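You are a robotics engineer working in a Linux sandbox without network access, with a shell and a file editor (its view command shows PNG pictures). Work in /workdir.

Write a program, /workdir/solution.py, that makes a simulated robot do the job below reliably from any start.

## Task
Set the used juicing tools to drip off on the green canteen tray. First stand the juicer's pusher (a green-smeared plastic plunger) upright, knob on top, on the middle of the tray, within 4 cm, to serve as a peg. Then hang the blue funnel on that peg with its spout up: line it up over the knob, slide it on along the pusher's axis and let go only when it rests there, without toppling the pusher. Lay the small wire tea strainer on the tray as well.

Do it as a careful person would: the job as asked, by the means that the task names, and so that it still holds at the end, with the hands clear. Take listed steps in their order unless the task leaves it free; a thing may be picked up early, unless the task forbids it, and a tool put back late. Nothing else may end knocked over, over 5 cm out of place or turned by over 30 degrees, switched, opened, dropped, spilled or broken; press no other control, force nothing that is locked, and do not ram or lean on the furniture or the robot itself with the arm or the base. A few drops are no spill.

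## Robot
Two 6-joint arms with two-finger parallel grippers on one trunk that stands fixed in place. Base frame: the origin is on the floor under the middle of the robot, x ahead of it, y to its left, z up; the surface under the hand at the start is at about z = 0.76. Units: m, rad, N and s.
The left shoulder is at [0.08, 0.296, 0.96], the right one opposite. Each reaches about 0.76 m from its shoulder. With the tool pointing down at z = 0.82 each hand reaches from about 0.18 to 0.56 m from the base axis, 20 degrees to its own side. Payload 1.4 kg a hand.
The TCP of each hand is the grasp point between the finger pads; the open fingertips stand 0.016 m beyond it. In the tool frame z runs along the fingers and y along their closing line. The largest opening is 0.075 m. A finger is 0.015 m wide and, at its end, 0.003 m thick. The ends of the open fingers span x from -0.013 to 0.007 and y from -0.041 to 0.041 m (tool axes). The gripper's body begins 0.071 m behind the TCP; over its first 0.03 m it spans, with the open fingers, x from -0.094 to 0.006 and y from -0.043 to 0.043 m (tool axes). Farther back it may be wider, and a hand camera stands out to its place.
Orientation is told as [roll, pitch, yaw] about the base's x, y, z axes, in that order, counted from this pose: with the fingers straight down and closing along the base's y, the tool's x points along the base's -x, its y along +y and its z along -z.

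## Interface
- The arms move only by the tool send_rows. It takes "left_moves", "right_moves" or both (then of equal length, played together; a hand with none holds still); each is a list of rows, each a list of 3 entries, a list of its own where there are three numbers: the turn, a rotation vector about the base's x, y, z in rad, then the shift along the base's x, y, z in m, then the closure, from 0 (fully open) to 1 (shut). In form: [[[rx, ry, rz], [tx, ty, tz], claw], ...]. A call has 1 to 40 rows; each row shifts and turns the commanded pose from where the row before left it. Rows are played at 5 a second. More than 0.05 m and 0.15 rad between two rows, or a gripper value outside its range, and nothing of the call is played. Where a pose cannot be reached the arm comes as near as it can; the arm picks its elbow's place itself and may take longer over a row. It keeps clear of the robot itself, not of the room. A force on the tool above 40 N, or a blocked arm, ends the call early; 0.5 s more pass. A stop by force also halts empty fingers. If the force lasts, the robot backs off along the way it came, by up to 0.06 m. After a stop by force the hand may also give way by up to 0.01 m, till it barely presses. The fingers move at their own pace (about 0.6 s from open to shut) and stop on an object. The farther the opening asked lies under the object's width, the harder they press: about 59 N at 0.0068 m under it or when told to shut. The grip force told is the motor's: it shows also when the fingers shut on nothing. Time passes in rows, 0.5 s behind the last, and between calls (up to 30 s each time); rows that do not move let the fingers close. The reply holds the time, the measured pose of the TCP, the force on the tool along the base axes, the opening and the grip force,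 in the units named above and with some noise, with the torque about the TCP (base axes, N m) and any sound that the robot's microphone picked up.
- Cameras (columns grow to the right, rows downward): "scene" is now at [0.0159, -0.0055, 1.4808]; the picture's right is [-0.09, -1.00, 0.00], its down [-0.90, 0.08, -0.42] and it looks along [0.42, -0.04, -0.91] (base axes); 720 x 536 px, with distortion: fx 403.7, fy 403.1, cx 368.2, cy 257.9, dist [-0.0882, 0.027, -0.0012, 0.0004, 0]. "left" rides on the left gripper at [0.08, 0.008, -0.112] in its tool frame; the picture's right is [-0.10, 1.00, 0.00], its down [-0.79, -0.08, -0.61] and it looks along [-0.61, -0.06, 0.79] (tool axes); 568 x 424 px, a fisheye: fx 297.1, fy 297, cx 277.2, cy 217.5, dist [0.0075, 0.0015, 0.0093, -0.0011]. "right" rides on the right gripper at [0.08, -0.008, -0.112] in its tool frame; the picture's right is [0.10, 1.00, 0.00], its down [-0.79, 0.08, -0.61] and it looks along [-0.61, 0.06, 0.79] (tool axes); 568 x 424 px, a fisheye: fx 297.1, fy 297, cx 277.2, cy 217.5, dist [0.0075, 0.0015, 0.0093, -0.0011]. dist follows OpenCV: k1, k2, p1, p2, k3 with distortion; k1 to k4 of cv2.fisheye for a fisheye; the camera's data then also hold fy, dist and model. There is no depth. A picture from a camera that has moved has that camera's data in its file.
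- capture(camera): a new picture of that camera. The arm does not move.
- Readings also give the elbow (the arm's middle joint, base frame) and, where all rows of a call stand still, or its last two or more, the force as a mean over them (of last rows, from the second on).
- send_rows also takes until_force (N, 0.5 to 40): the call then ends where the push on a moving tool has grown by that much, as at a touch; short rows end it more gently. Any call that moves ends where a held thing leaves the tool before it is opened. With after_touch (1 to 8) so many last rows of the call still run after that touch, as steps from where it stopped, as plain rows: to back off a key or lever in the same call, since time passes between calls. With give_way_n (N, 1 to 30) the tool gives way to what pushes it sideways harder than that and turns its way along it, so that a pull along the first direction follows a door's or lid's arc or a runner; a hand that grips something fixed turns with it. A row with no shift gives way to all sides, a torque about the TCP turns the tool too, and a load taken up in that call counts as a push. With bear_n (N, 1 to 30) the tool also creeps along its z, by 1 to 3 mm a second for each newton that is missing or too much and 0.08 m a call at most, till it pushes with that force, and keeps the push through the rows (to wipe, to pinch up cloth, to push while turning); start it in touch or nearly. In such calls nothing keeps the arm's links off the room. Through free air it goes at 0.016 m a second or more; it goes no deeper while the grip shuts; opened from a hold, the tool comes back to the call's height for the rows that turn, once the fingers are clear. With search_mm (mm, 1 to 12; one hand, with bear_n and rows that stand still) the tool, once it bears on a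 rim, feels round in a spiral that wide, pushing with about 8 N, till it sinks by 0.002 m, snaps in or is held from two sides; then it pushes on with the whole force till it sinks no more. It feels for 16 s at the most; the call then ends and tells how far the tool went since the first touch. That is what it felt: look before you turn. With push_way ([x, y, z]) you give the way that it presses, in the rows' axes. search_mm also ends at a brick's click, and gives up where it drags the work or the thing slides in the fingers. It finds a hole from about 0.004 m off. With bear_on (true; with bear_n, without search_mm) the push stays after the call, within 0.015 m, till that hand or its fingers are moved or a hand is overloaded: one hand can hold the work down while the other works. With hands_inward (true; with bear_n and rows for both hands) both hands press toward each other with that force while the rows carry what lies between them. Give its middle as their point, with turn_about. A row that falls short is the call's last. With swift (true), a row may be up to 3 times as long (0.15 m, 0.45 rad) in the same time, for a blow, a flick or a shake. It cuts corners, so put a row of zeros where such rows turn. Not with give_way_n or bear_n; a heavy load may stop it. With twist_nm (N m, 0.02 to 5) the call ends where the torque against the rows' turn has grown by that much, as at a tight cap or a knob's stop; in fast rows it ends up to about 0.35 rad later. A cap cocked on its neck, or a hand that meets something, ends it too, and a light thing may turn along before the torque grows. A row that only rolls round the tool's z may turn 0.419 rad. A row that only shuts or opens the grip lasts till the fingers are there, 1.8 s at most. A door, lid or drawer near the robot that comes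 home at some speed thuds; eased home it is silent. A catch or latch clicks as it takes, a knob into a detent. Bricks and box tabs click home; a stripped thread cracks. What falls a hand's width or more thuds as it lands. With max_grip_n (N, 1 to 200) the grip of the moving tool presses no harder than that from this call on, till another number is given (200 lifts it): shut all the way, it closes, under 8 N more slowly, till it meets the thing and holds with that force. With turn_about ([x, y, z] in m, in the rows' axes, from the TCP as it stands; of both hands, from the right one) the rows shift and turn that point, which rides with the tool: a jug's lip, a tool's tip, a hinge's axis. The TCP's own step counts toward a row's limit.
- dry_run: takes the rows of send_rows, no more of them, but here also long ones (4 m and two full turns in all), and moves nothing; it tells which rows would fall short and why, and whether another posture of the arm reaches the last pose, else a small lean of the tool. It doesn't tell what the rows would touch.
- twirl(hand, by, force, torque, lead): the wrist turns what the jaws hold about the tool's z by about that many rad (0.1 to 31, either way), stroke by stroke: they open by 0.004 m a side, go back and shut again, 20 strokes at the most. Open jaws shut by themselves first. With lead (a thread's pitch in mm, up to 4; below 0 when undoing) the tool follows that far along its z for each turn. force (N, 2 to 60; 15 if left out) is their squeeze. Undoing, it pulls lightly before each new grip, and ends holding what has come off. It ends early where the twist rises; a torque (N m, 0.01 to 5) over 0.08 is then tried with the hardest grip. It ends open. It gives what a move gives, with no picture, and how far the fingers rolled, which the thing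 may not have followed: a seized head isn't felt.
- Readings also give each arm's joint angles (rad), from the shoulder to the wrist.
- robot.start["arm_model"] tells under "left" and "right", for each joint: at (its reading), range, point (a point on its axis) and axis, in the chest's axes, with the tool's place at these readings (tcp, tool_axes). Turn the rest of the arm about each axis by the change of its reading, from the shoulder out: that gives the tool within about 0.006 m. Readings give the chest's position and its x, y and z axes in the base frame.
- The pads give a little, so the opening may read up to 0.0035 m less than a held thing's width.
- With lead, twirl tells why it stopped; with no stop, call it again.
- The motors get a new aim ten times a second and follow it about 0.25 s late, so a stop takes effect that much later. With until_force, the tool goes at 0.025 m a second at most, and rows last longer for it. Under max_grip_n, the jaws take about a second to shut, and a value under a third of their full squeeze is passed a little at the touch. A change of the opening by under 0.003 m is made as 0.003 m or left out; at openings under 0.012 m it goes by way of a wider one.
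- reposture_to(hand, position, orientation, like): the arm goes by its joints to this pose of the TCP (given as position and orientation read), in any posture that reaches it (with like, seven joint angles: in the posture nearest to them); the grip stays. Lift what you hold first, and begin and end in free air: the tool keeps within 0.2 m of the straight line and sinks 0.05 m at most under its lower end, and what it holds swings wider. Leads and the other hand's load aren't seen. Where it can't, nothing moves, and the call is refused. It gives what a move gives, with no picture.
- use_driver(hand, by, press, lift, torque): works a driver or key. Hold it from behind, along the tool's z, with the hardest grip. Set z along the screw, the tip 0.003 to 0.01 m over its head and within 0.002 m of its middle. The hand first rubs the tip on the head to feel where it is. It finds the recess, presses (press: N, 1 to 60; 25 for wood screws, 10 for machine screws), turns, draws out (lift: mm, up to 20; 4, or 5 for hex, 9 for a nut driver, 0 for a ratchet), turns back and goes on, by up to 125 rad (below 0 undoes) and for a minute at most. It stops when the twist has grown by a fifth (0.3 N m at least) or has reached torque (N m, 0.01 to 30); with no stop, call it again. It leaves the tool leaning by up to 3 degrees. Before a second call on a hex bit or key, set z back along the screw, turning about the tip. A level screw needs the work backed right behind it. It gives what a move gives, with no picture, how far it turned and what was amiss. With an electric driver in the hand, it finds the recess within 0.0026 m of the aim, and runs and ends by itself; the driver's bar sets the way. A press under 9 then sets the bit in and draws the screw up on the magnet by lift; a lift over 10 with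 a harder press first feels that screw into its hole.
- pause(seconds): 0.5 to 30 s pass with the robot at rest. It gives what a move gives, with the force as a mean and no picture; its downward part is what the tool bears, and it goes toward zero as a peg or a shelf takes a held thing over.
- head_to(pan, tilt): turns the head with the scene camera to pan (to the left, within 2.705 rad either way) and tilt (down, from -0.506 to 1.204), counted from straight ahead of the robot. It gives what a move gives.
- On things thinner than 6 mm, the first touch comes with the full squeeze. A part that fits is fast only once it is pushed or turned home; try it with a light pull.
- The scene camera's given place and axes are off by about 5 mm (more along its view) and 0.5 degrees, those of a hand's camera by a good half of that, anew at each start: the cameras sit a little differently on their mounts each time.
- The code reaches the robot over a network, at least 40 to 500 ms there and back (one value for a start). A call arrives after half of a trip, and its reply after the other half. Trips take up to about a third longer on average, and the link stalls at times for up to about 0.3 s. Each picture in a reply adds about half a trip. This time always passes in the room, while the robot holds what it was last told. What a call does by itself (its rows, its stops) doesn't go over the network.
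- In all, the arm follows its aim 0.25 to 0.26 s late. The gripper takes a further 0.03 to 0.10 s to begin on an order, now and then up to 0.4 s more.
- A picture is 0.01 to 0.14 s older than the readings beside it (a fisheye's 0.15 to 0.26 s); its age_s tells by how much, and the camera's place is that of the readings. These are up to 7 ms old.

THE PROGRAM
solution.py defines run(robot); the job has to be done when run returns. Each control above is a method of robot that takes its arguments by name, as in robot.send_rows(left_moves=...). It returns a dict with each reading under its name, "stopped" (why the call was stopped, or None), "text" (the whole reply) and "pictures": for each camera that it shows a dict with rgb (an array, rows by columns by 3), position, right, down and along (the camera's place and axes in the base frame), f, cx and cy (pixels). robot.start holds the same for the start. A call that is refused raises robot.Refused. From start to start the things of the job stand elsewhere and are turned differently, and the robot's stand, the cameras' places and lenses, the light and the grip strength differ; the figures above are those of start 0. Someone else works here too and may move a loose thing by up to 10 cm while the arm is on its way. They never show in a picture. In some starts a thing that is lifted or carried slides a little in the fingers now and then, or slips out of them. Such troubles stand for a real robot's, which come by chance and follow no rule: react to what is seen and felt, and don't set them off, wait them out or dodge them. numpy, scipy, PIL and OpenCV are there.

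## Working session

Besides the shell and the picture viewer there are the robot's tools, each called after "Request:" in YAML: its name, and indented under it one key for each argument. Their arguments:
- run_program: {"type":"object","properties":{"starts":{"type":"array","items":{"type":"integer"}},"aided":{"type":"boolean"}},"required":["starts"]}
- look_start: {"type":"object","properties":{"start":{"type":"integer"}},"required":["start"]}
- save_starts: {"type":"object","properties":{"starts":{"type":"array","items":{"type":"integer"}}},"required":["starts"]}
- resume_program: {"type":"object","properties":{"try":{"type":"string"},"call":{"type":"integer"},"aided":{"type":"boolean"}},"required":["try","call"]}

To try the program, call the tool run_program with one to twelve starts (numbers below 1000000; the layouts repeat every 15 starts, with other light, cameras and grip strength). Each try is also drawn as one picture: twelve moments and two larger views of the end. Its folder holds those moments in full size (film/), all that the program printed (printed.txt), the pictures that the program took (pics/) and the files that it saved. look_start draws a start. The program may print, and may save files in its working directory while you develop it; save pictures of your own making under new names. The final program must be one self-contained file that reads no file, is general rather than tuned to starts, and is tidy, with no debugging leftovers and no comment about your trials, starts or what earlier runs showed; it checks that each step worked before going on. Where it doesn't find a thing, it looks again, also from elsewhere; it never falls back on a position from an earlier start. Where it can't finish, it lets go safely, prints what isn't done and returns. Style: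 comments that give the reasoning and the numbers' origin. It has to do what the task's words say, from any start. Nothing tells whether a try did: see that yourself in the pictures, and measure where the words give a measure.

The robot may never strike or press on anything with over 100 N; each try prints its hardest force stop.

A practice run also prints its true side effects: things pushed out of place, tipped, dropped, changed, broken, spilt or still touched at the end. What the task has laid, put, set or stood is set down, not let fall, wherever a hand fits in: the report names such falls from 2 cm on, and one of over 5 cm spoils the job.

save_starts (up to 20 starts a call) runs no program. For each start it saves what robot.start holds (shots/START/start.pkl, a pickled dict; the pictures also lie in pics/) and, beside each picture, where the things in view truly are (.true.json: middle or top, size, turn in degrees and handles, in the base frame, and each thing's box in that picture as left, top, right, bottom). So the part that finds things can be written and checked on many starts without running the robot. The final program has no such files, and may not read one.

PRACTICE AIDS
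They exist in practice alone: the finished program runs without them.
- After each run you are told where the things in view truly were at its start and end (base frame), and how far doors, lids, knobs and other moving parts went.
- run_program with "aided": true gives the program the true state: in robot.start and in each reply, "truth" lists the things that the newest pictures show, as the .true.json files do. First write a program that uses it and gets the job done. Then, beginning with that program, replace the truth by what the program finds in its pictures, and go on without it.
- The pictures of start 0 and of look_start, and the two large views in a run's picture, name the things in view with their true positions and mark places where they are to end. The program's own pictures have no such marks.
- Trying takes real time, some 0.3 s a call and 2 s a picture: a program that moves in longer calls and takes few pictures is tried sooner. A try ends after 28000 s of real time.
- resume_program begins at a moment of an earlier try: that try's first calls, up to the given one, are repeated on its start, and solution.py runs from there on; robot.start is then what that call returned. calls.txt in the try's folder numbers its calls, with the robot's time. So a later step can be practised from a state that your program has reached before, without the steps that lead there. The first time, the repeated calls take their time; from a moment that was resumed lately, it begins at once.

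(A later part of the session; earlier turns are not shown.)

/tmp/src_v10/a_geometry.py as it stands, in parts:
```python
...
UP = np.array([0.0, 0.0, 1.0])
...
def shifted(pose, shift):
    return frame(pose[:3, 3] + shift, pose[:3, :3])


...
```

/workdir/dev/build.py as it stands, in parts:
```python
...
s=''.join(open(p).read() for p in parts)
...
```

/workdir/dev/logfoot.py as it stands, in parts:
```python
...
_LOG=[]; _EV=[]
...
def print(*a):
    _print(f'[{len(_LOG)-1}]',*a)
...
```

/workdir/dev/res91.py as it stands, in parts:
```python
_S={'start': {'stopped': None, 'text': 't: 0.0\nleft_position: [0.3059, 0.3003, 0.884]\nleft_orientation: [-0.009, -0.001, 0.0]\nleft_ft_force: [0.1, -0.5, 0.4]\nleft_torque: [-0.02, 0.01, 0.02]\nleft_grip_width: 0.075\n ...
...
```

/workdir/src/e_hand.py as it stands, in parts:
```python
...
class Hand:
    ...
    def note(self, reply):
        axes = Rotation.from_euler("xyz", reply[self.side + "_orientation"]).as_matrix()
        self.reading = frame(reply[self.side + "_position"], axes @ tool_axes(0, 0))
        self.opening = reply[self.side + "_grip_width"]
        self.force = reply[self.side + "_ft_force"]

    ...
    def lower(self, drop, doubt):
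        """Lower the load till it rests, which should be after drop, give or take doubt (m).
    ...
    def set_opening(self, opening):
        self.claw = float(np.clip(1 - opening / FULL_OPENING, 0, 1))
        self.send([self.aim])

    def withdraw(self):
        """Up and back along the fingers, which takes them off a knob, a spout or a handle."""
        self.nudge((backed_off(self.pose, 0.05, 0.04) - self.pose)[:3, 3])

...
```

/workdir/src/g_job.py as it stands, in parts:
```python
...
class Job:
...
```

```bash
cd /workdir && cat dev/res91.py; cat dev/late.py; cat dev/build.py
```

```text
_S={'start': {'stopped': None, 'text': 't: 0.0\nleft_position: [0.3059, 0.3003, 0.884]\nleft_orientation: [-0.009, -0.001, 0.0]\nleft_ft_force: [0.1, -0.5, 0.4]\nleft_torque: [-0.02, 0.01, 0.02]\nleft_grip_width: 0.075\nleft_finger_force: 0.1\nleft_joint angles: [-0.005, 0.138, 0.0, 2.066, 0.934, 1.562, -0.005]\nleft_elbow: [0.116, 0.3001, 1.2209]\nright_position: [0.3883, -0.2213, 0.8753]\nright_orientation: [0.011, -0.005, 0.002]\nright_ft_force: [-0.4, 0.8, 0.3]\nright_torque: [0.04, -0.02, -0.01]\nright_grip_width: 0.075\nright_finger_force: 0.0\nright_joint angles: [0.204, 0.471, 0.0, 1.66, 1.004, 1.562, 0.204]\nright_elbow: [0.1968, -0.2722, 1.1952]\nchest position: [-0.0001, 0.0001, 0.96]\nchest axes: [[1.0, 0.0, 0.0], [0.0, 1.0, 0.0], [0.0, 0.0, 1.0]]\nhead pan, tilt: [0.162, 0.969]', 't': 0.0, 'left_position': [0.3059, 0.3003, 0.884], 'left_orientation': [-0.009, -0.001, 0.0], 'left_ft_force': [0.1, -0.5, 0.4], 'left_torque': [-0.02, 0.01, 0.02], 'left_grip_width': 0.075, 'left_finger_force': 0.1, 'left_joint angles': [-0.005, 0.138, 0.0, 2.066, 0.934, 1.562, -0.005], 'left_elbow': [0.116, 0.3001, 1.2209], 'right_position': [0.3883, -0.2213, 0.8753], 'right_orientation':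 [0.011, -0.005, 0.002], 'right_ft_force': [-0.4, 0.8, 0.3], 'right_torque': [0.04, -0.02, -0.01], 'right_grip_width': 0.075, 'right_finger_force': 0.0, 'right_joint angles': [0.204, 0.471, 0.0, 1.66, 1.004, 1.562, 0.204], 'right_elbow': [0.1968, -0.2722, 1.1952], 'chest position': [-0.0001, 0.0001, 0.96], 'chest axes': [[1.0, 0.0, 0.0], [0.0, 1.0, 0.0], [0.0, 0.0, 1.0]], 'head pan, tilt': [0.162, 0.969], 'arm_model': {'left': {'at': [-0.00489, 0.1384, 0.0, 2.06664, 0.9341, 1.56259, -0.00506], 'range': [[-2.58309, 3.01942], [-1.53589, 2.05949], [0.0, 0.0], [0.03491, 3.05433], [-1.53589, 1.53589], [0.03491, 3.10669], [-2.05949, 2.05949]], 'point': [[0.06, 0.3, -0.0409], [0.08, 0.3001, 0.0], [0.08, 0.3001, 0.0], [0.1164, 0.3002, 0.2615], [0.3493, 0.3014, 0.1646], [0.389, 0.3016, 0.0907], [0.3496, 0.3011, 0.0553]], 'axis': [[0.0, 0.0, -1.0], [-0.0048, 1.0, 0.0], [0.0, 0.0, 0.0], [-0.0048, 1.0, 0.0], [-0.0048, 1.0, 0.0], [1.0, 0.0048, 0.0023], [-0.0024, 0.0081, 1.0]], 'slides': [False, False, False, False, False, False, False], 'tcp': [0.3059, 0.3001, -0.0758], 'tool_axes': [[-1.0, 0.0003, -0.0024], [0.0003, 1.0, -0.0081], [0.0024, -0.0081, -1.0]]}, 'right': {'at': [0.20473, 0.47089, 0.0, 1.66051, 1.00374, 1.56224, 0.20368], 'range': [[-2.58309, 3.01942], [-1.53589, 2.05949], [0.0, 0.0], [0.03491, 3.05433], [-1.53589, 1.53589], [0.03491, 3.10669], [-2.05949, 2.05949]], 'point': [[0.06, -0.3, -0.0409], [0.0796, -0.2959, 0.0], [0.0796, -0.2959, 0.0], [0.1969, -0.2715, 0.2353], [0.4312, -0.2229, 0.1558], [0.4704, -0.2148, 0.082], [0.4319, -0.2224, 0.0465]], 'axis': [[0.0, 0.0, 1.0], [-0.2034, 0.9791, 0.0], [0.0, 0.0, 0.0], [-0.2034, 0.9791, 0.0], [-0.2034, 0.9791, 0.0], [-0.9791, -0.2034, -0.0063], [0.0044, 0.0097, -0.9999]], 'slides': [False, False, False, False, False, False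, False], 'tcp': [0.3884, -0.2212, -0.0847], 'tool_axes': [[-1.0, -0.0012, -0.0044], [-0.0012, 1.0, 0.0097], [0.0044, 0.0097, -0.9999]]}}, 'pictures': {'left': {'position': [0.2252, 0.309, 0.995], 'right': [0.0988, 0.9951, -0.0077], 'down': [0.7851, -0.0732, 0.615], 'along': [0.6114, -0.0667, -0.7885], 'f': 297.1, 'cx': 277.2, 'cy': 217.5, 'fy': 297.0, 'dist': [0.0075, 0.0015, 0.0093, -0.0011], 'model': 'fisheye', 'age_s': 0.213, 'rgb': None}, 'right': {'position': [0.3076, -0.2298, 0.9864], 'right': [-0.0977, 0.9952, 0.0098], 'down': [0.784, 0.0709, 0.6166], 'along': [0.613, 0.0679, -0.7872], 'f': 297.1, 'cx': 277.2, 'cy': 217.5, 'fy': 297.0, 'dist': [0.0075, 0.0015, 0.0093, -0.0011], 'model': 'fisheye', 'age_s': 0.214, 'rgb': None}}}, 'boxes': [[[0.3569279294152779, 0.3245116947206677, 0], [0.6769279294152779, 0.5445116947206677, 1.0]], [[0.6267042948786021, -1, 0], [2, 0.11091318190789826, 1.15]], [[0.29170429487860217, -1, 0], [2, -0.3290868180921017, 1.18]], [[0, 0.56, 0], [2, 2, 2]], [[-1, -1, 0], [0.14, 1, 0.86]]], 'mounts': {'left': [[-0.09795283066368728, -0.787123587344152, -0.6089677341300138, 0.08052469968063952], [0.9951898269603954, -0.07843612408615164, -0.058693975439398194, 0.010588136820584293], [-0.0015656562553355731, -0.6117877349905066, 0.791020427065999, -0.11800147319074905], [0.0, 0.0, 0.0, 1.0]], 'right': [[0.09655090870476422, -0.7877099440017847, -0.6084332059881262, 0.08217551229267961], [0.9953274316344998, 0.07709104119240151, 0.05814013419095874, -0.006752518806092178], [0.0011071874978394783, -0.61120374302566, 0.7914725255163749, -0.11438024353114029], [0.0, 0.0, 0.0, 1.0]]}, 'head_error': [[0.9999791970127173, -0.005236741046946985, -0.0037659109135240974, 0.0025819666901414737], [0.0052140153897303676, 0.9999682906556452, -0.006019279586746638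, 0.004935673256645123], [0.003797312907443286, 0.005999518850290304, 0.9999747927764223, 0.0068301859189783265], [0.0, 0.0, 0.0, 1.0]], 'errs': {'left': [[0.9993078646856131, -0.03714724434567422, -0.0019682009563602885, 0.0038992012942198895], [0.03719430062756893, 0.9986443749947924, 0.03641423199903871, -0.0013832115033056702], [0.0006128444401993037, -0.036462234281192295, 0.9993348437300229, -0.0008055503677204534], [0.0, 0.0, 0.0, 1.0]], 'right': [[0.9988934584700806, -0.04408795231680709, 0.01637409802686794, 0.00761414364724744], [0.04391695421114737, 0.9989783095930942, 0.010660117041727582, -5.8508720550742854e-05], [-0.01682735149981769, -0.009929220666212827, 0.9998091071891976, -0.00017767727349093931], [0.0, 0.0, 0.0, 1.0]]}, 'things': {'tray': [[0.9999719935385855, -0.007484125764885885, -3.2818614554327815e-08, 0.4302116461349988], [0.007484125764889594, 0.9999719935385801, 1.1419208336374659e-07, -0.08766704285484812], [3.1963067507878075e-08, -1.1443450388635648e-07, 0.9999999999999933, 0.7600010016027215], [0.0, 0.0, 0.0, 1.0]], 'funnel': [[0.34809882388540614, 0.9374578437506335, -8.379046998030849e-08, 0.43736561198050833], [-0.9374578437506207, 0.34809882388541585, 1.6265995121739096e-07, -0.09747671157721322], [1.8165421118316004e-07, 2.1928295606426698e-08, 0.999999999999983, 0.8514986441739988], [0.0, 0.0, 0.0, 1.0]], 'pusher': [[1.0, 3.878505312084805e-11, -2.6786169986112476e-09, 0.43528829700339516], [-3.878510288519277e-11, 0.9999999999999999, 3.886992747280754e-09, -0.09603688590211029], [2.6786169969789063e-09, -3.886992743592037e-09, 0.9999999999999999, 0.7640000276318283], [0.0, 0.0, 0.0, 1.0]], 'strainer': [[-0.11768626606116922, -0.9930508258798123, -5.237181904179185e-09, 0.3079491538079454], [0.9930508258798134, -0.11768626606116896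, -2.623712225687544e-09, 0.2649431511426928], [1.9891352096072062e-09, -5.509562710291982e-09, 0.9999999999999999, 0.7599998319531174], [0.0, 0.0, 0.0, 1.0]]}, 'pose': [[0.11805356101343138, -0.9927797247614369, 0.021254995522181894, 0.29843256216323516], [-0.9791510212493395, -0.11994287221936041, -0.16394201715895637, 0.33108304041074527], [0.1653076958838456, -0.0014579116468545563, -0.9862409645594727, 0.7816207660952381], [0.0, 0.0, 0.0, 1.0]]}
_do=Job.do; _init=Job.__init__
def _i(s,robot):
    now=robot.start; st=dict(_S['start']); st['pictures']={k:dict(v,rgb=np.full((8,8,3),99,np.uint8)) for k,v in st['pictures'].items()}
    robot.start=st; _init(s,robot); robot.start=now
def _d(s):
    K={'pusher':Pusher,'funnel':Funnel,'strainer':Strainer,'tray':Tray}
    s.things.update({K[n]:K[n](np.array(p)) for n,p in _S['things'].items()})
    s.scene.boxes=_S['boxes']; s.scene.head_error=np.array(_S['head_error'])
    for h in s.hands:
        h.note(s.robot.start); h.aim=h.reading; h.mount=np.array(_S['mounts'][h.side]); h.error=np.array(_S['errs'][h.side])
    h=s.hands[0]; h.claw=1.0
    pick=s.pick; settle=h.settle
    def once(plan):
        s.pick=pick; h.load,h.grip,h.width=plan.thing,inv(plan.thing.pose)@np.array(_S['pose']),plan.width
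        def skip(*a):
            h.settle=settle; h.load.pose=h.pose@inv(h.grip)
            if LATE:   # as if the carry had just ended
                fih=s.scene.find_in_hand; travel=s.travel
                def no(*a): s.scene.find_in_hand=fih
                def stay(*a): s.travel=travel
                s.scene.find_in_hand=no; s.travel=stay
        h.settle=skip
    s.pick=once
    try: s.lay_strainer()
    except Setback as e: print('first:',e)
    s.rise=lambda:None
    _do(s)
Job.__init__=_i; Job.do=_d
LATE=False
LATE=True
import sys,glob,re
parts=sorted(glob.glob('src/[a-z]_*.py'))
s=''.join(open(p).read() for p in parts)
if len(sys.argv)>1:
    for f in sys.argv[1:]: s+='\n\n'+open(f).read()
else:
    s=''.join(l for l in s.splitlines(True) if not re.match(r'\s*(dbg|record)\(',l))
    for i,l in enumerate(s.splitlines(),1):
        if len(l)>100: print('long',i,l)
open('solution.py','w').write(s); print(len(s.splitlines()),'lines')
```

```bash
cd /workdir && head -1 dev/res91.py > dev/res122.py && cat >> dev/res122.py <<'EOF'
def _d(s):
    h=s.hands[0]; h.note(s.robot.start); h.aim=shifted(h.reading,0.002*UP); h.claw=1.0
    print('lower', h.lower(0.068,0.068), h.reading[:3,3], h.aim[:3,3], h.force)
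    h.set_opening(0.045); print('open', h.reading[:3,3], h.aim[:3,3], h.force)
    h.withdraw(); print('withdrawn', h.reading[:3,3], h.aim[:3,3], h.force)
    for e in _EV: print(e)
    for n,kw,r in _LOG[-5:]: print([l for l in r['text'].splitlines() if 'reach' in l or 'stop' in l or 'heard' in l], r['left_position'], r['left_ft_force'])
_init=Job.__init__
def _i(s,robot):
    now=robot.start; st=dict(_S['start']); st['pictures']={k:dict(v,rgb=np.full((8,8,3),99,np.uint8)) for k,v in st['pictures'].items()}
    robot.start=st; _init(s,robot); robot.start=now
Job.__init__=_i; Job.do=_d; Job.open_steps=lambda s:{}
EOF
python3 dev/build.py dev/logfoot.py dev/res122.py
```

```text
1628 lines
```

Request:
resume_program:
  try: "028_start122"
  call: 147

```text
start 122: the program ran to its end; ended at 370 s after 77 calls; force stops 0; side effects: none; picture: runs/034_start122/film.png
truly, at the start (base frame, m): juicer pusher middle [0.652, 0.178, 0.833], turned 76.0 degrees; serving tray top [0.49, -0.14, 0.764], turned -90.0 degrees; funnel middle [0.491, 0.176, 0.822], turned -33.0 degrees; tea strainer middle [0.338, 0.186, 0.784], turned 98.0 degrees; pulp lump middle [0.458, 0.351, 0.795], turned 160.0 degrees; pulp lump middle [0.455, 0.371, 0.792], turned 99.0 degrees; pulp lump middle [0.459, 0.35, 0.779], turned -39.0 degrees; pulp box middle [0.456, 0.367, 0.805], turned -90.0 degrees; pulp lump middle [0.458, 0.379, 0.78], turned -89.0 degrees; pulp lump middle [0.488, 0.349, 0.789], turned -108.0 degrees; pulp lump middle [0.487, 0.379, 0.797], turned -149.0 degrees; canteen tray middle [0.49, -0.14, 0.771], turned -90.0 degrees; sealer drawer middle [0.416, -0.512, 0.822], slid to 0.0 (shut 0.0, open 0.125); sealer plate middle [0.441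, -0.512, 0.944], slid to -0.0 (shut 0.0, open 0.026); pulp lump middle [0.487, 0.383, 0.782], turned 10.0 degrees; cup sealer middle [0.452, -0.507, 0.97], turned -90.0 degrees
truly, at the end (base frame, m): juicer pusher middle [0.496, -0.143, 0.837], turned 7.0 degrees; serving tray top [0.49, -0.14, 0.764], turned -90.0 degrees; funnel middle [0.503, -0.149, 0.914], turned -34.0 degrees; tea strainer middle [0.346, 0.186, 0.784], turned 97.0 degrees; pulp box middle [0.456, 0.367, 0.805], turned -90.0 degrees; tool drawer middle [0.488, 0.2, 0.647], slid to 0.0 (shut 0.0, open 0.34); right juicer latch middle [0.539, 0.283, 0.89], turned to 0.0 degrees (shut 0.0, open 28.0); juicer middle [0.584, 0.367, 0.835], turned -90.0 degrees; juicer lid middle [0.562, 0.367, 0.947], turned -90.0 degrees; juicer strainer middle [0.59, 0.361, 0.889], turned -90.0 degrees; left juicer latch middle [0.539, 0.451, 0.89], turned to 0.0 degrees (shut 0.0, open 28.0); film roll middle [0.456, -0.512, 1.152], turned to -0.0 degrees (shut 0.0, open 360.0); canteen tray middle [0.49, -0.14, 0.771], turned -90.0 degrees; sealer plate middle [0.441, -0.512, 0.944], slid to -0.0 (shut 0.0, open 0.026); cup sealer middle [0.452, -0.507, 0.97], turned -90.0 degrees; juicer cord middle [0.732, 0.269, 0.775]
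truly, parts that move: sealer drawer slides from 0 (shut) to 125 (open) mm: 0 at the start, 0 to 0 on the way, 0 at the end; sealer plate slides from 0 (shut) to 26 (open) mm: -0 at the start, -0 to -0 on the way, -0 at the end; right juicer latch turns from 0 (shut) to 28 (open) degrees: 0 at the start, 0 to 0 on the way, 0 at the end; tool drawer slides from 0 (shut) to 340 (open) mm: 0 at the start, 0 to 0 on the way, 0 at the end; left juicer latch turns from 0 (shut) to 28 (open) degrees: 0 at the start, 0 to 0 on the way, 0 at the end; film roll turns from 0 (shut) to 360 (open) degrees: -0 at the start, -0 to -0 on the way, -0 at the end
[75] lower True [0.3509 0.1541 0.7864] [0.3437 0.1605 0.7849] [1.7, -1.7, -0.3]
[76] open [0.3438 0.1589 0.7849] [0.3437 0.1605 0.7849] [0.3, -1.3, 0.0]
[77] withdrawn [0.3338 0.1759 0.8285] [0.33946551 0.1751747  0.83485853] [-0.5, -0.8, -2.5]
[77] (74, 'lowered -56.9 after 74 lag 21.1 [-3.4, 1.1, 14.6]')
[77] [] [0.3534, 0.1521, 0.785] [-2.1, 0.4, 12.6]
[77] [] [0.3536, 0.1522, 0.7849] [-3.4, 1.1, 14.6]
[77] [] [0.3509, 0.1541, 0.7864] [1.7, -1.7, -0.3]
[77] [] [0.3438, 0.1589, 0.7849] [0.3, -1.3, 0.0]
[77] [] [0.3338, 0.1759, 0.8285] [-0.5, -0.8, -2.5]
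[77] Done: all three tools are on the tray.
```

```bash
cd /workdir && python3 dev/build.py && cp -r src /tmp/src_v11 && sed -n 1,420p solution.py
```

```text
1552 lines
"""Set the juicing tools to drip off: pusher on the tray, funnel on the pusher, strainer beside.

The program goes round one loop: look at the counter, then do the first step that is still open.
So every step is checked by the next look, and a thing that was moved or has fallen is simply
found again.

The arms' readings are millimetres and degrees off, and there is no depth picture.  So shapes of
the things are fitted to the edges in the pictures, which places hand, load and goal against one
another.  Only the last millimetres down are done by touch.
"""
from collections import namedtuple
from contextlib import suppress
from copy import copy
from functools import cached_property
from itertools import product

import cv2
import numpy as np
from numpy.linalg import inv, norm
from scipy.linalg import block_diag
from scipy.spatial import cKDTree
from scipy.spatial.transform import Rotation

COUNTER_Z = 0.76        # the height of the counter, as given
FULL_OPENING = 0.075    # of the gripper, as given
UP = np.array([0.0, 0.0, 1.0])
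DEG = np.pi / 180


class Setback(Exception):
    """A step did not work out: the program looks at the counter anew and goes on from there."""


# ---------------------------------------------------------------------------------------------
# Poses are 4 x 4 matrices in the base frame; a step is a shift and a rotation vector (6 numbers)

def turn(vector):
    return cv2.Rodrigues(np.asarray(vector, float))[0]


def frame(position=(0, 0, 0), axes=np.eye(3)):
    pose = np.eye(4)
    pose[:3, :3], pose[:3, 3] = axes, position
    return pose


def placed(pose, points):
    return np.asarray(points) @ pose[:3, :3].T + pose[:3, 3]


def stepped(pose, step):
    return frame(pose[:3, 3] + step[:3], turn(step[3:]) @ pose[:3, :3])


def shifted(pose, shift):
    return frame(pose[:3, 3] + shift, pose[:3, :3])


def step_between(a, b):
    turned = Rotation.from_matrix(b[:3, :3] @ a[:3, :3].T).as_rotvec()
    return np.r_[b[:3, 3] - a[:3, 3], turned]


def line_between(a, b, pace):
    """Poses from just after a up to b, at most pace (m) and 4 * pace (rad) apart."""
    step = step_between(a, b)
    count = int(max(norm(step[:3]), norm(step[3:]) / 4) / pace) + 1
    return [stepped(a, step * (i + 1) / count) for i in range(count)]


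def spun(pose, spacing):
    """The pose turned all round the vertical through the origin, spacing degrees apart."""
    return [frame(axes=turn(angle * DEG * UP)) @ pose for angle in range(0, 360, spacing)]


def around(pose, distance):
    """The pose, and the same shifted either way along each axis."""
    return [shifted(pose, distance * way) for way in [0, *np.eye(3), *-np.eye(3)]]


def tilt_of(pose):
    return np.arccos(np.clip(pose[2, 2], -1, 1))


def tool_axes(heading, lean):
    """Fingers down, then swung out by lean towards heading; they close along a level line."""
    return turn(heading * UP) @ turn([0, -lean, 0]) @ np.diag([-1.0, 1.0, -1.0])


def sampled(corners, spacing):
    """Points along a polyline, with its direction at each."""
    corners = np.asarray(corners, float)
    lengths = norm(np.diff(corners, axis=0), axis=1)
    marks = np.r_[0, np.cumsum(lengths)]
    count = max(1, round(marks[-1] / spacing))
    along = (np.arange(count) + 0.5) * marks[-1] / count
    leg = np.searchsorted(marks, along) - 1
    ways = (corners[leg + 1] - corners[leg]) / lengths[leg, None]
    return corners[leg] + ways * (along - marks[leg])[:, None], ways


def ring(radius, z, count=48):
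    angles = np.linspace(0, 2 * np.pi, count + 1)
    return np.c_[radius * np.cos(angles), radius * np.sin(angles), np.full(count + 1, z)]


def gaps_to_boxes(points, boxes):
    """For each point the distance to the nearest of the upright boxes (two corners each)."""
    points = points[..., None, :]
    outside = np.maximum(boxes[:, 0] - points, points - boxes[:, 1])
    return norm(np.maximum(outside, 0), axis=-1).min(-1)


def grid(*axes):
    return np.stack(np.meshgrid(*axes, indexing="ij"), -1).reshape(-1, len(axes))


# ---------------------------------------------------------------------------------------------
# The things.  Their measures come from outlines fitted to close views of them.

class Thing:
    """A rigid shape with a pose.  At rest its z is upright and its origin on the counter."""
    tint = None         # direction in Lab colour in which it differs from all around it, if any
    wires = ()          # half the widths of its wires; none where the contour is a plain edge
    # Limits for View.match.  Below the first a picture tells nothing about the thing; the second
    # lies between what chance edges give and what the thing's own contour does.
    least_match, sure_match = 0.0, 0.0
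    lift = 0.042        # takes it over the tray's rim (0.022 m) with the arm's error to spare
    round = False       # whether it looks the same when it is turned round the vertical
    toppled = False
    spins = [np.eye(4)]     # the turns that leave its shape as it is

    def __init__(self, pose):
        self.pose = pose

    @property
    def position(self):
        return self.pose[:3, 3]

    @property
    def bottom(self):
        return self.cloud()[:, 2].min()

    def at(self, pose):
        """A copy of it in another pose."""
        other = copy(self)
        other.pose = pose
        return other

    def cloud(self):
        """Points all over its surface (base frame)."""
        return placed(self.pose, self.skin)

    def off(self, pose):
        """How far any part of it is from where it would be in that pose."""
        return norm(self.cloud() - placed(pose, self.skin), axis=1).max()

    def lookalikes(self):
        """Its pose, and those that a fit might take for it."""
        return [self.pose]

    def suits(self, grip, width):
        """Whether the fingers can close to this width there with nothing else of it in the way:
        nothing wider between them, and nothing as far back as the gripper's body or camera."""
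        x, y, z = placed(inv(grip), self.skin).T
        between = (z < 0.018) & (x < 0.01) & (x > 0.8 * z - 0.018)      # the wedge of a finger
        # The body begins 0.071 m behind the TCP, and the camera on its +x side at about 0.09 m.
        return (np.abs(y[between]).max() < width / 2 + 0.003
                and (z > np.where(x < 0.01, -0.065, -0.085)).all())


class Turned(Thing):
    """A solid of revolution, given by its profile: (radius, height) from the foot up."""
    least_match, sure_match = 0.3, 0.49
    spins = spun(np.eye(4), 10)

    @property
    def toppled(self):
        return tilt_of(self.pose) > 30 * DEG

    @property
    def round(self):
        return not self.toppled

    @cached_property
    def skin(self):
        return np.concatenate([ring(r, z, 4 + int(600 * r))
                               for r, z in [*sampled(self.profile, 0.01)[0], *self.profile]])

    @classmethod
    def rests(cls):
        """The ways it can rest on a level top, with its middle over the origin: standing, or
        lying on the two widest parts of its profile."""
        (r1, z1), (r2, z2) = cls.profile[cls.lies_on]
        axes = turn([0, np.pi / 2 - np.arctan2(r2 - r1, z2 - z1), 0])
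        origin = -np.r_[(axes @ cls.middle)[:2], (axes @ [r1, 0, z1])[2]]
        return [[np.eye(4)], spun(frame(origin, axes), 15)]

    def grips(self, place):
        """The ways to take it to such a place.  Each is a family of tool poses that differ by a
        turn round the axis, the width there, and a flaw: how much room it is worth to avoid it.

        Upright, it is held at the first site, from which the fingers can leave upwards.  Taking
        it slantwise lets the hand's camera see its foot.  Lying, it is taken any way that works.
        """
        sites = self.sites if self.at(place).toppled else self.sites[:1]
        ways = (product(sites, range(35, 76, 5), [0]) if self.round else
                product(sites, range(35, 146, 10), [0, np.pi]))
        grips = [(width, frame(height * UP, tool_axes(0, lean * DEG))
                  @ frame(-short * UP, turn(roll * UP)))
                 for (height, width, short), lean, roll in ways]
        return [(self.spins @ grip, width, 0) for width, grip in grips if self.suits(grip, width)]

    def evidence(self, views):
        """Above 1 if it is there.  One of the three cameras may see nothing of it."""
        return np.mean(sorted(view.match(self) for view in views)[1:]) / self.sure_match

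    def radius_at(self, height):
        r, z = self.profile.T
        return np.interp(height, z + 1e-9 * np.arange(len(z)), r, left=0, right=0)

    def contour(self, eye, spacing):
        """Visible points where the surface turns away from the eye, and tangents (own frame).

        The tangents run counter-clockwise round the shape as the eye sees it.
        """
        r, z = self.profile.T
        rise, run = np.diff(z), np.diff(r)
        distance, bearing = np.hypot(*eye[:2]), np.arctan2(eye[1], eye[0])
        # Band i faces the eye where swing[i] * cos(angle from the bearing) + level[i] > 0.
        swing, level = rise * distance, -run * (eye[2] - z[:-1]) - rise * r[:-1]
        parts = []
        for i in range(len(rise)):
            if abs(level[i]) < abs(swing[i]):
                points, ways = sampled(self.profile[i:i + 2], spacing)
                for side in (1, -1):
                    angle = bearing + side * np.arccos(-level[i] / swing[i])
                    plane = np.array([[np.cos(angle), np.sin(angle), 0], UP])
                    parts.append((points @ plane, side * ways @ plane))
            if i > 0 and run[i - 1] * rise[i] > rise[i - 1] * run[i]:       # a convex edge
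                points, ways = sampled(ring(r[i], z[i]), spacing)
                cosine = np.cos(np.arctan2(points[:, 1], points[:, 0]) - bearing)
                below, above = (swing[k] * cosine + level[k] > 0 for k in (i - 1, i))
                ways = ways * np.where(above, 1, -1)[:, None]
                parts.append((points[below != above], ways[below != above]))
        points, ways = map(np.concatenate, zip(*parts))
        hidden = self.hides(points, eye)
        return points[~hidden], ways[~hidden]

    def hides(self, points, eye):
        """For each point, whether the solid lies between it and the eye (own frame)."""
        sight = (eye - points) / norm(eye - points, axis=1)[:, None]
        # Probe the 0.18 m of each line of sight that are nearest to the solid.
        first = np.maximum(((self.middle - points) * sight).sum(1) - 0.09, 0.003)
        depths = first[:, None] + np.arange(0, 0.18, 0.003)
        ahead = points[:, None] + sight[:, None] * depths[..., None]
        return (norm(ahead[..., :2], axis=2) < self.radius_at(ahead[..., 2]) - 3e-4).any(1)


class Pusher(Turned):
    name = "pusher"
    # Tapered body, flange, the knob's stem and its cap.
    profile = np.array([(0, 0), (22, 0), (23, 1.5), (25.5, 108.5), (35, 108.5), (35, 116.5),
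                        (13.7, 121.5), (13.7, 136.6), (16.2, 142), (16.2, 144.5), (13.6, 146),
                        (0, 146)]) / 1000
    lies_on = [2, 4]    # corners of the profile: foot and flange
    middle = np.array([0, 0, 0.085])
    size = 0.028        # half the width of its patch of colour
    # Where to grip: the height, the width there, and how far the TCP stops short of the axis.
    # A shallow grip lets the hand roll to the side without a fingertip meeting the counter.
    sites = [(0.14, 0.031, 0), (0.065, 0.049, 0), (0.065, 0.049, 0.008), (0.02, 0.047, 0.008)]

    @staticmethod
    def likeness(view):
        return view.colour(55, 105, 0.12)       # yellowish green


class Funnel(Turned):
    name = "funnel"
    # Rim, cone and spout.
    profile = np.array([(0, 0), (57.5, 0), (57.5, 5), (8.4, 71.4), (5.8, 125), (0, 125)]) / 1000
    lies_on = [2, 4]    # the rim and the spout's end
    middle = np.array([0, 0, 0.025])
    size = 0.055
    tint = np.float32([0, 0.3, -0.95])
    sites = [(0.093, 0.016, 0), (0.093, 0.016, 0.006)]          # low on the spout
    seat = 0.0875       # how far above the pusher's foot the rim is when the cone meets the knob

    @cached_property
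    def skin(self):
        tab = ring(0.076, 0.002)[:-1]       # a small tab on the rim, which may point anywhere
        return np.r_[super().skin, tab[placed(self.pose, tab)[:, 2] > COUNTER_Z]]

    @classmethod
    def rests(cls):
        return super().rests() + [[frame(cls.seat * UP)]]

    @property
    def lift(self):
        return 0.09 if self.hangs else super().lift     # the knob reaches 0.06 m into it

    @property
    def hangs(self):
        """Nothing but the peg can hold it up in the air."""
        return self.round and self.position[2] > COUNTER_Z + 0.8 * self.seat

    @staticmethod
    def likeness(view):
        return view.colour(200, 245, 0.3)       # blue


class Strainer(Thing):
    """The origin is under the bowl and the handle slopes down along x to the counter."""
    name = "strainer"
    middle = np.array([0, 0, 0.03])
    size = 0.034
    wires = (0.0012, 0.0022)                # handle and rim
    least_match, sure_match = 0.14, 0.35    # steel wire shows faintly on a steel counter
    lift = 0.07                             # if it swings in the fingers, the bowl drops 0.04 m
    plane = frame([0, 0, 0.0346], turn([0, 13.5 * DEG, 0]))     # of the rim and the handle
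    bend = ring(1, 0, 12)[:7, [1, 0, 2]]                        # half a circle, bulging along x
    handle = np.r_[[(35, 9.8, 0), (55, 6.1, 0)], 7.9 * bend + (131.3, 0, 0),
                   [(55, -6.1, 0), (35, -9.8, 0)]] / 1000
    hook = (-7.1 * bend - (38.6, 0, 2.2)) / 1000
    # Where to grip: how far from the bowl's middle, how deep the fingertips reach past the
    # wires, and the flaw.  At the first site the wires are parallel and 19 mm clear of the
    # counter.  The others hold less well, but keep off the tray's rim if it lies across that.
    sites = [(0.068, 0.012, 0), (0.053, 0.012, 0.008), (0.068, 0.007, 0.012),
             (0.053, 0.007, 0.016), (0.09, 0.007, 0.014), (0.115, 0.007, 0.016)]

    @cached_property
    def skin(self):
        bowl = [ring(0.034 * np.cos(a), -0.034 * np.sin(a), 12) for a in (0.4, 0.8, 1.2, 1.5)]
        return np.r_[self.contour(None, 0.01)[0], placed(self.plane, np.concatenate(bowl))]

    @classmethod
    def rests(cls):
        return [spun(np.eye(4), 8)]

    def grips(self, place):
        """From above, across the handle's two wires.  Leaning is a flaw too: it brings the camera
        down to a grazing view, which tells the height less well."""
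        grips = [(frame(placed(self.plane, [along, 0, 0]) + (0.016 - depth) * UP,
                        tool_axes(heading, lean * DEG)), flaw + 0.03 * (lean * DEG) ** 2)
                 for (along, depth, flaw), heading, lean
                 in product(self.sites, (0, np.pi), range(-10, 31, 10))]
        return [([grip], 0.017, flaw) for grip, flaw in grips if self.suits(grip, 0.019)]

    def lookalikes(self):
        """Turned by 8 degrees, one wire of the handle lies where the other did; turned end for
        end, both do."""
        return [self.pose @ frame([shift, 0, 0], turn(angle * DEG * UP))
                for shift, angle in [(0, 0), (0, 8), (0, -8), (0.165, 180)]]

    def evidence(self, views):
        """Above 1 if it is there.  From afar the wire is faint, so the mesh counts too.  Summed
        over three pictures, the glitter of other things comes to about 1.15 at most."""
        mesh = placed(self.pose @ self.plane, np.r_[ring(0.01, -0.01, 8), ring(0.022, -0.008, 16)])
        beside = placed(self.pose @ self.plane, ring(0.05, -0.012, 24))
        return sum(view.match(self) + view.likeness_at(Strainer, mesh).mean()
                   - view.likeness_at(Strainer, beside).mean() for view in views) / 1.15

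    def contour(self, eye, spacing):
        lines = [sampled(line, spacing) for line in (ring(0.0338, 0), self.handle, self.hook)]
        points, ways = map(np.concatenate, zip(*lines))
        return placed(self.plane, points), ways @ self.plane[:3, :3].T

    @staticmethod
    def likeness(view):
        """The mesh glitters: its brightness changes from pixel to pixel in every direction."""
        weakest = np.sqrt(np.maximum(cv2.cornerMinEigenVal(view.lab[..., 0].copy(), 5, 3), 0))
        return weakest / (weakest + 0.5) * (view.hsv[..., 1] < 0.3)


class Tray(Thing):
    """The origin is under its middle and its long sides run along y."""
    name = "tray"
    least_match, sure_match = 0.1, 0.3      # the arms hide much of its rim
    tint = np.float32([0, -0.8, 0.6])
    floor = 0.004                           # its thickness
    half = np.array([0.16, 0.215])          # half the outer measures
    half_floor = np.array([0.13, 0.185])    # ... and those of the flat floor

    def __init__(self, pose):
        super().__init__(pose)
        # The rim is a flat lip and a sloping wall.
        self.skin = np.concatenate([sampled(self.loop(inset, z), 0.008)[0] for inset, z in
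                                    [(0, 0.0223), (0.009, 0.0223), (0.02, 0.013)]])

    def loop(self, inset, z):
        """A line all round, this far in from the edge, whose corners have a radius of 52 mm."""
        arc = ring(0.052 - inset, z, 40)
        corners = [arc[10 * i:10 * i + 11] + np.r_[(self.half - 0.052) * signs, 0]
                   for i, signs in enumerate([(1, 1), (-1, 1), (-1, -1), (1, -1)])]
        return np.concatenate(corners + [corners[0][:1]])

    def contour(self, eye, spacing):
        return sampled(self.loop(0, 0.0193), 2 * spacing)

    def margin(self, points):
        """How far the points lie inside the flat floor (the least; below 0 if outside)."""
        return (self.half_floor - np.abs(placed(inv(self.pose), points)[..., :2])).min((-1, -2))

    @staticmethod
    def likeness(view):
        return view.colour(103, 160, 0.2)       # a bluer green than the pusher's


class Fingers(Thing):
    """The edges of the fingers that the hand's own camera sees, in the tool frame."""
    back = np.array([(8.4, 1.7, 10.7), (8.3, 6.5, -15.3), (8.8, 21.2, -52)]) / 1000
    pad = np.array([(-2.8, -0.3, 13.6), (-16.4, -0.2, -1), (-42.5, 1.1, -33)]) / 1000

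    def __init__(self, pose, opening):
        super().__init__(pose)
        self.edges = [[(edge + [0, opening / 2, 0]) * [1, side, 1]
                       for edge in (self.back, self.pad)] for side in (1, -1)]

    def contour(self, eye, spacing):
        lines = [sampled(edge, spacing) for finger in self.edges for edge in finger]
```

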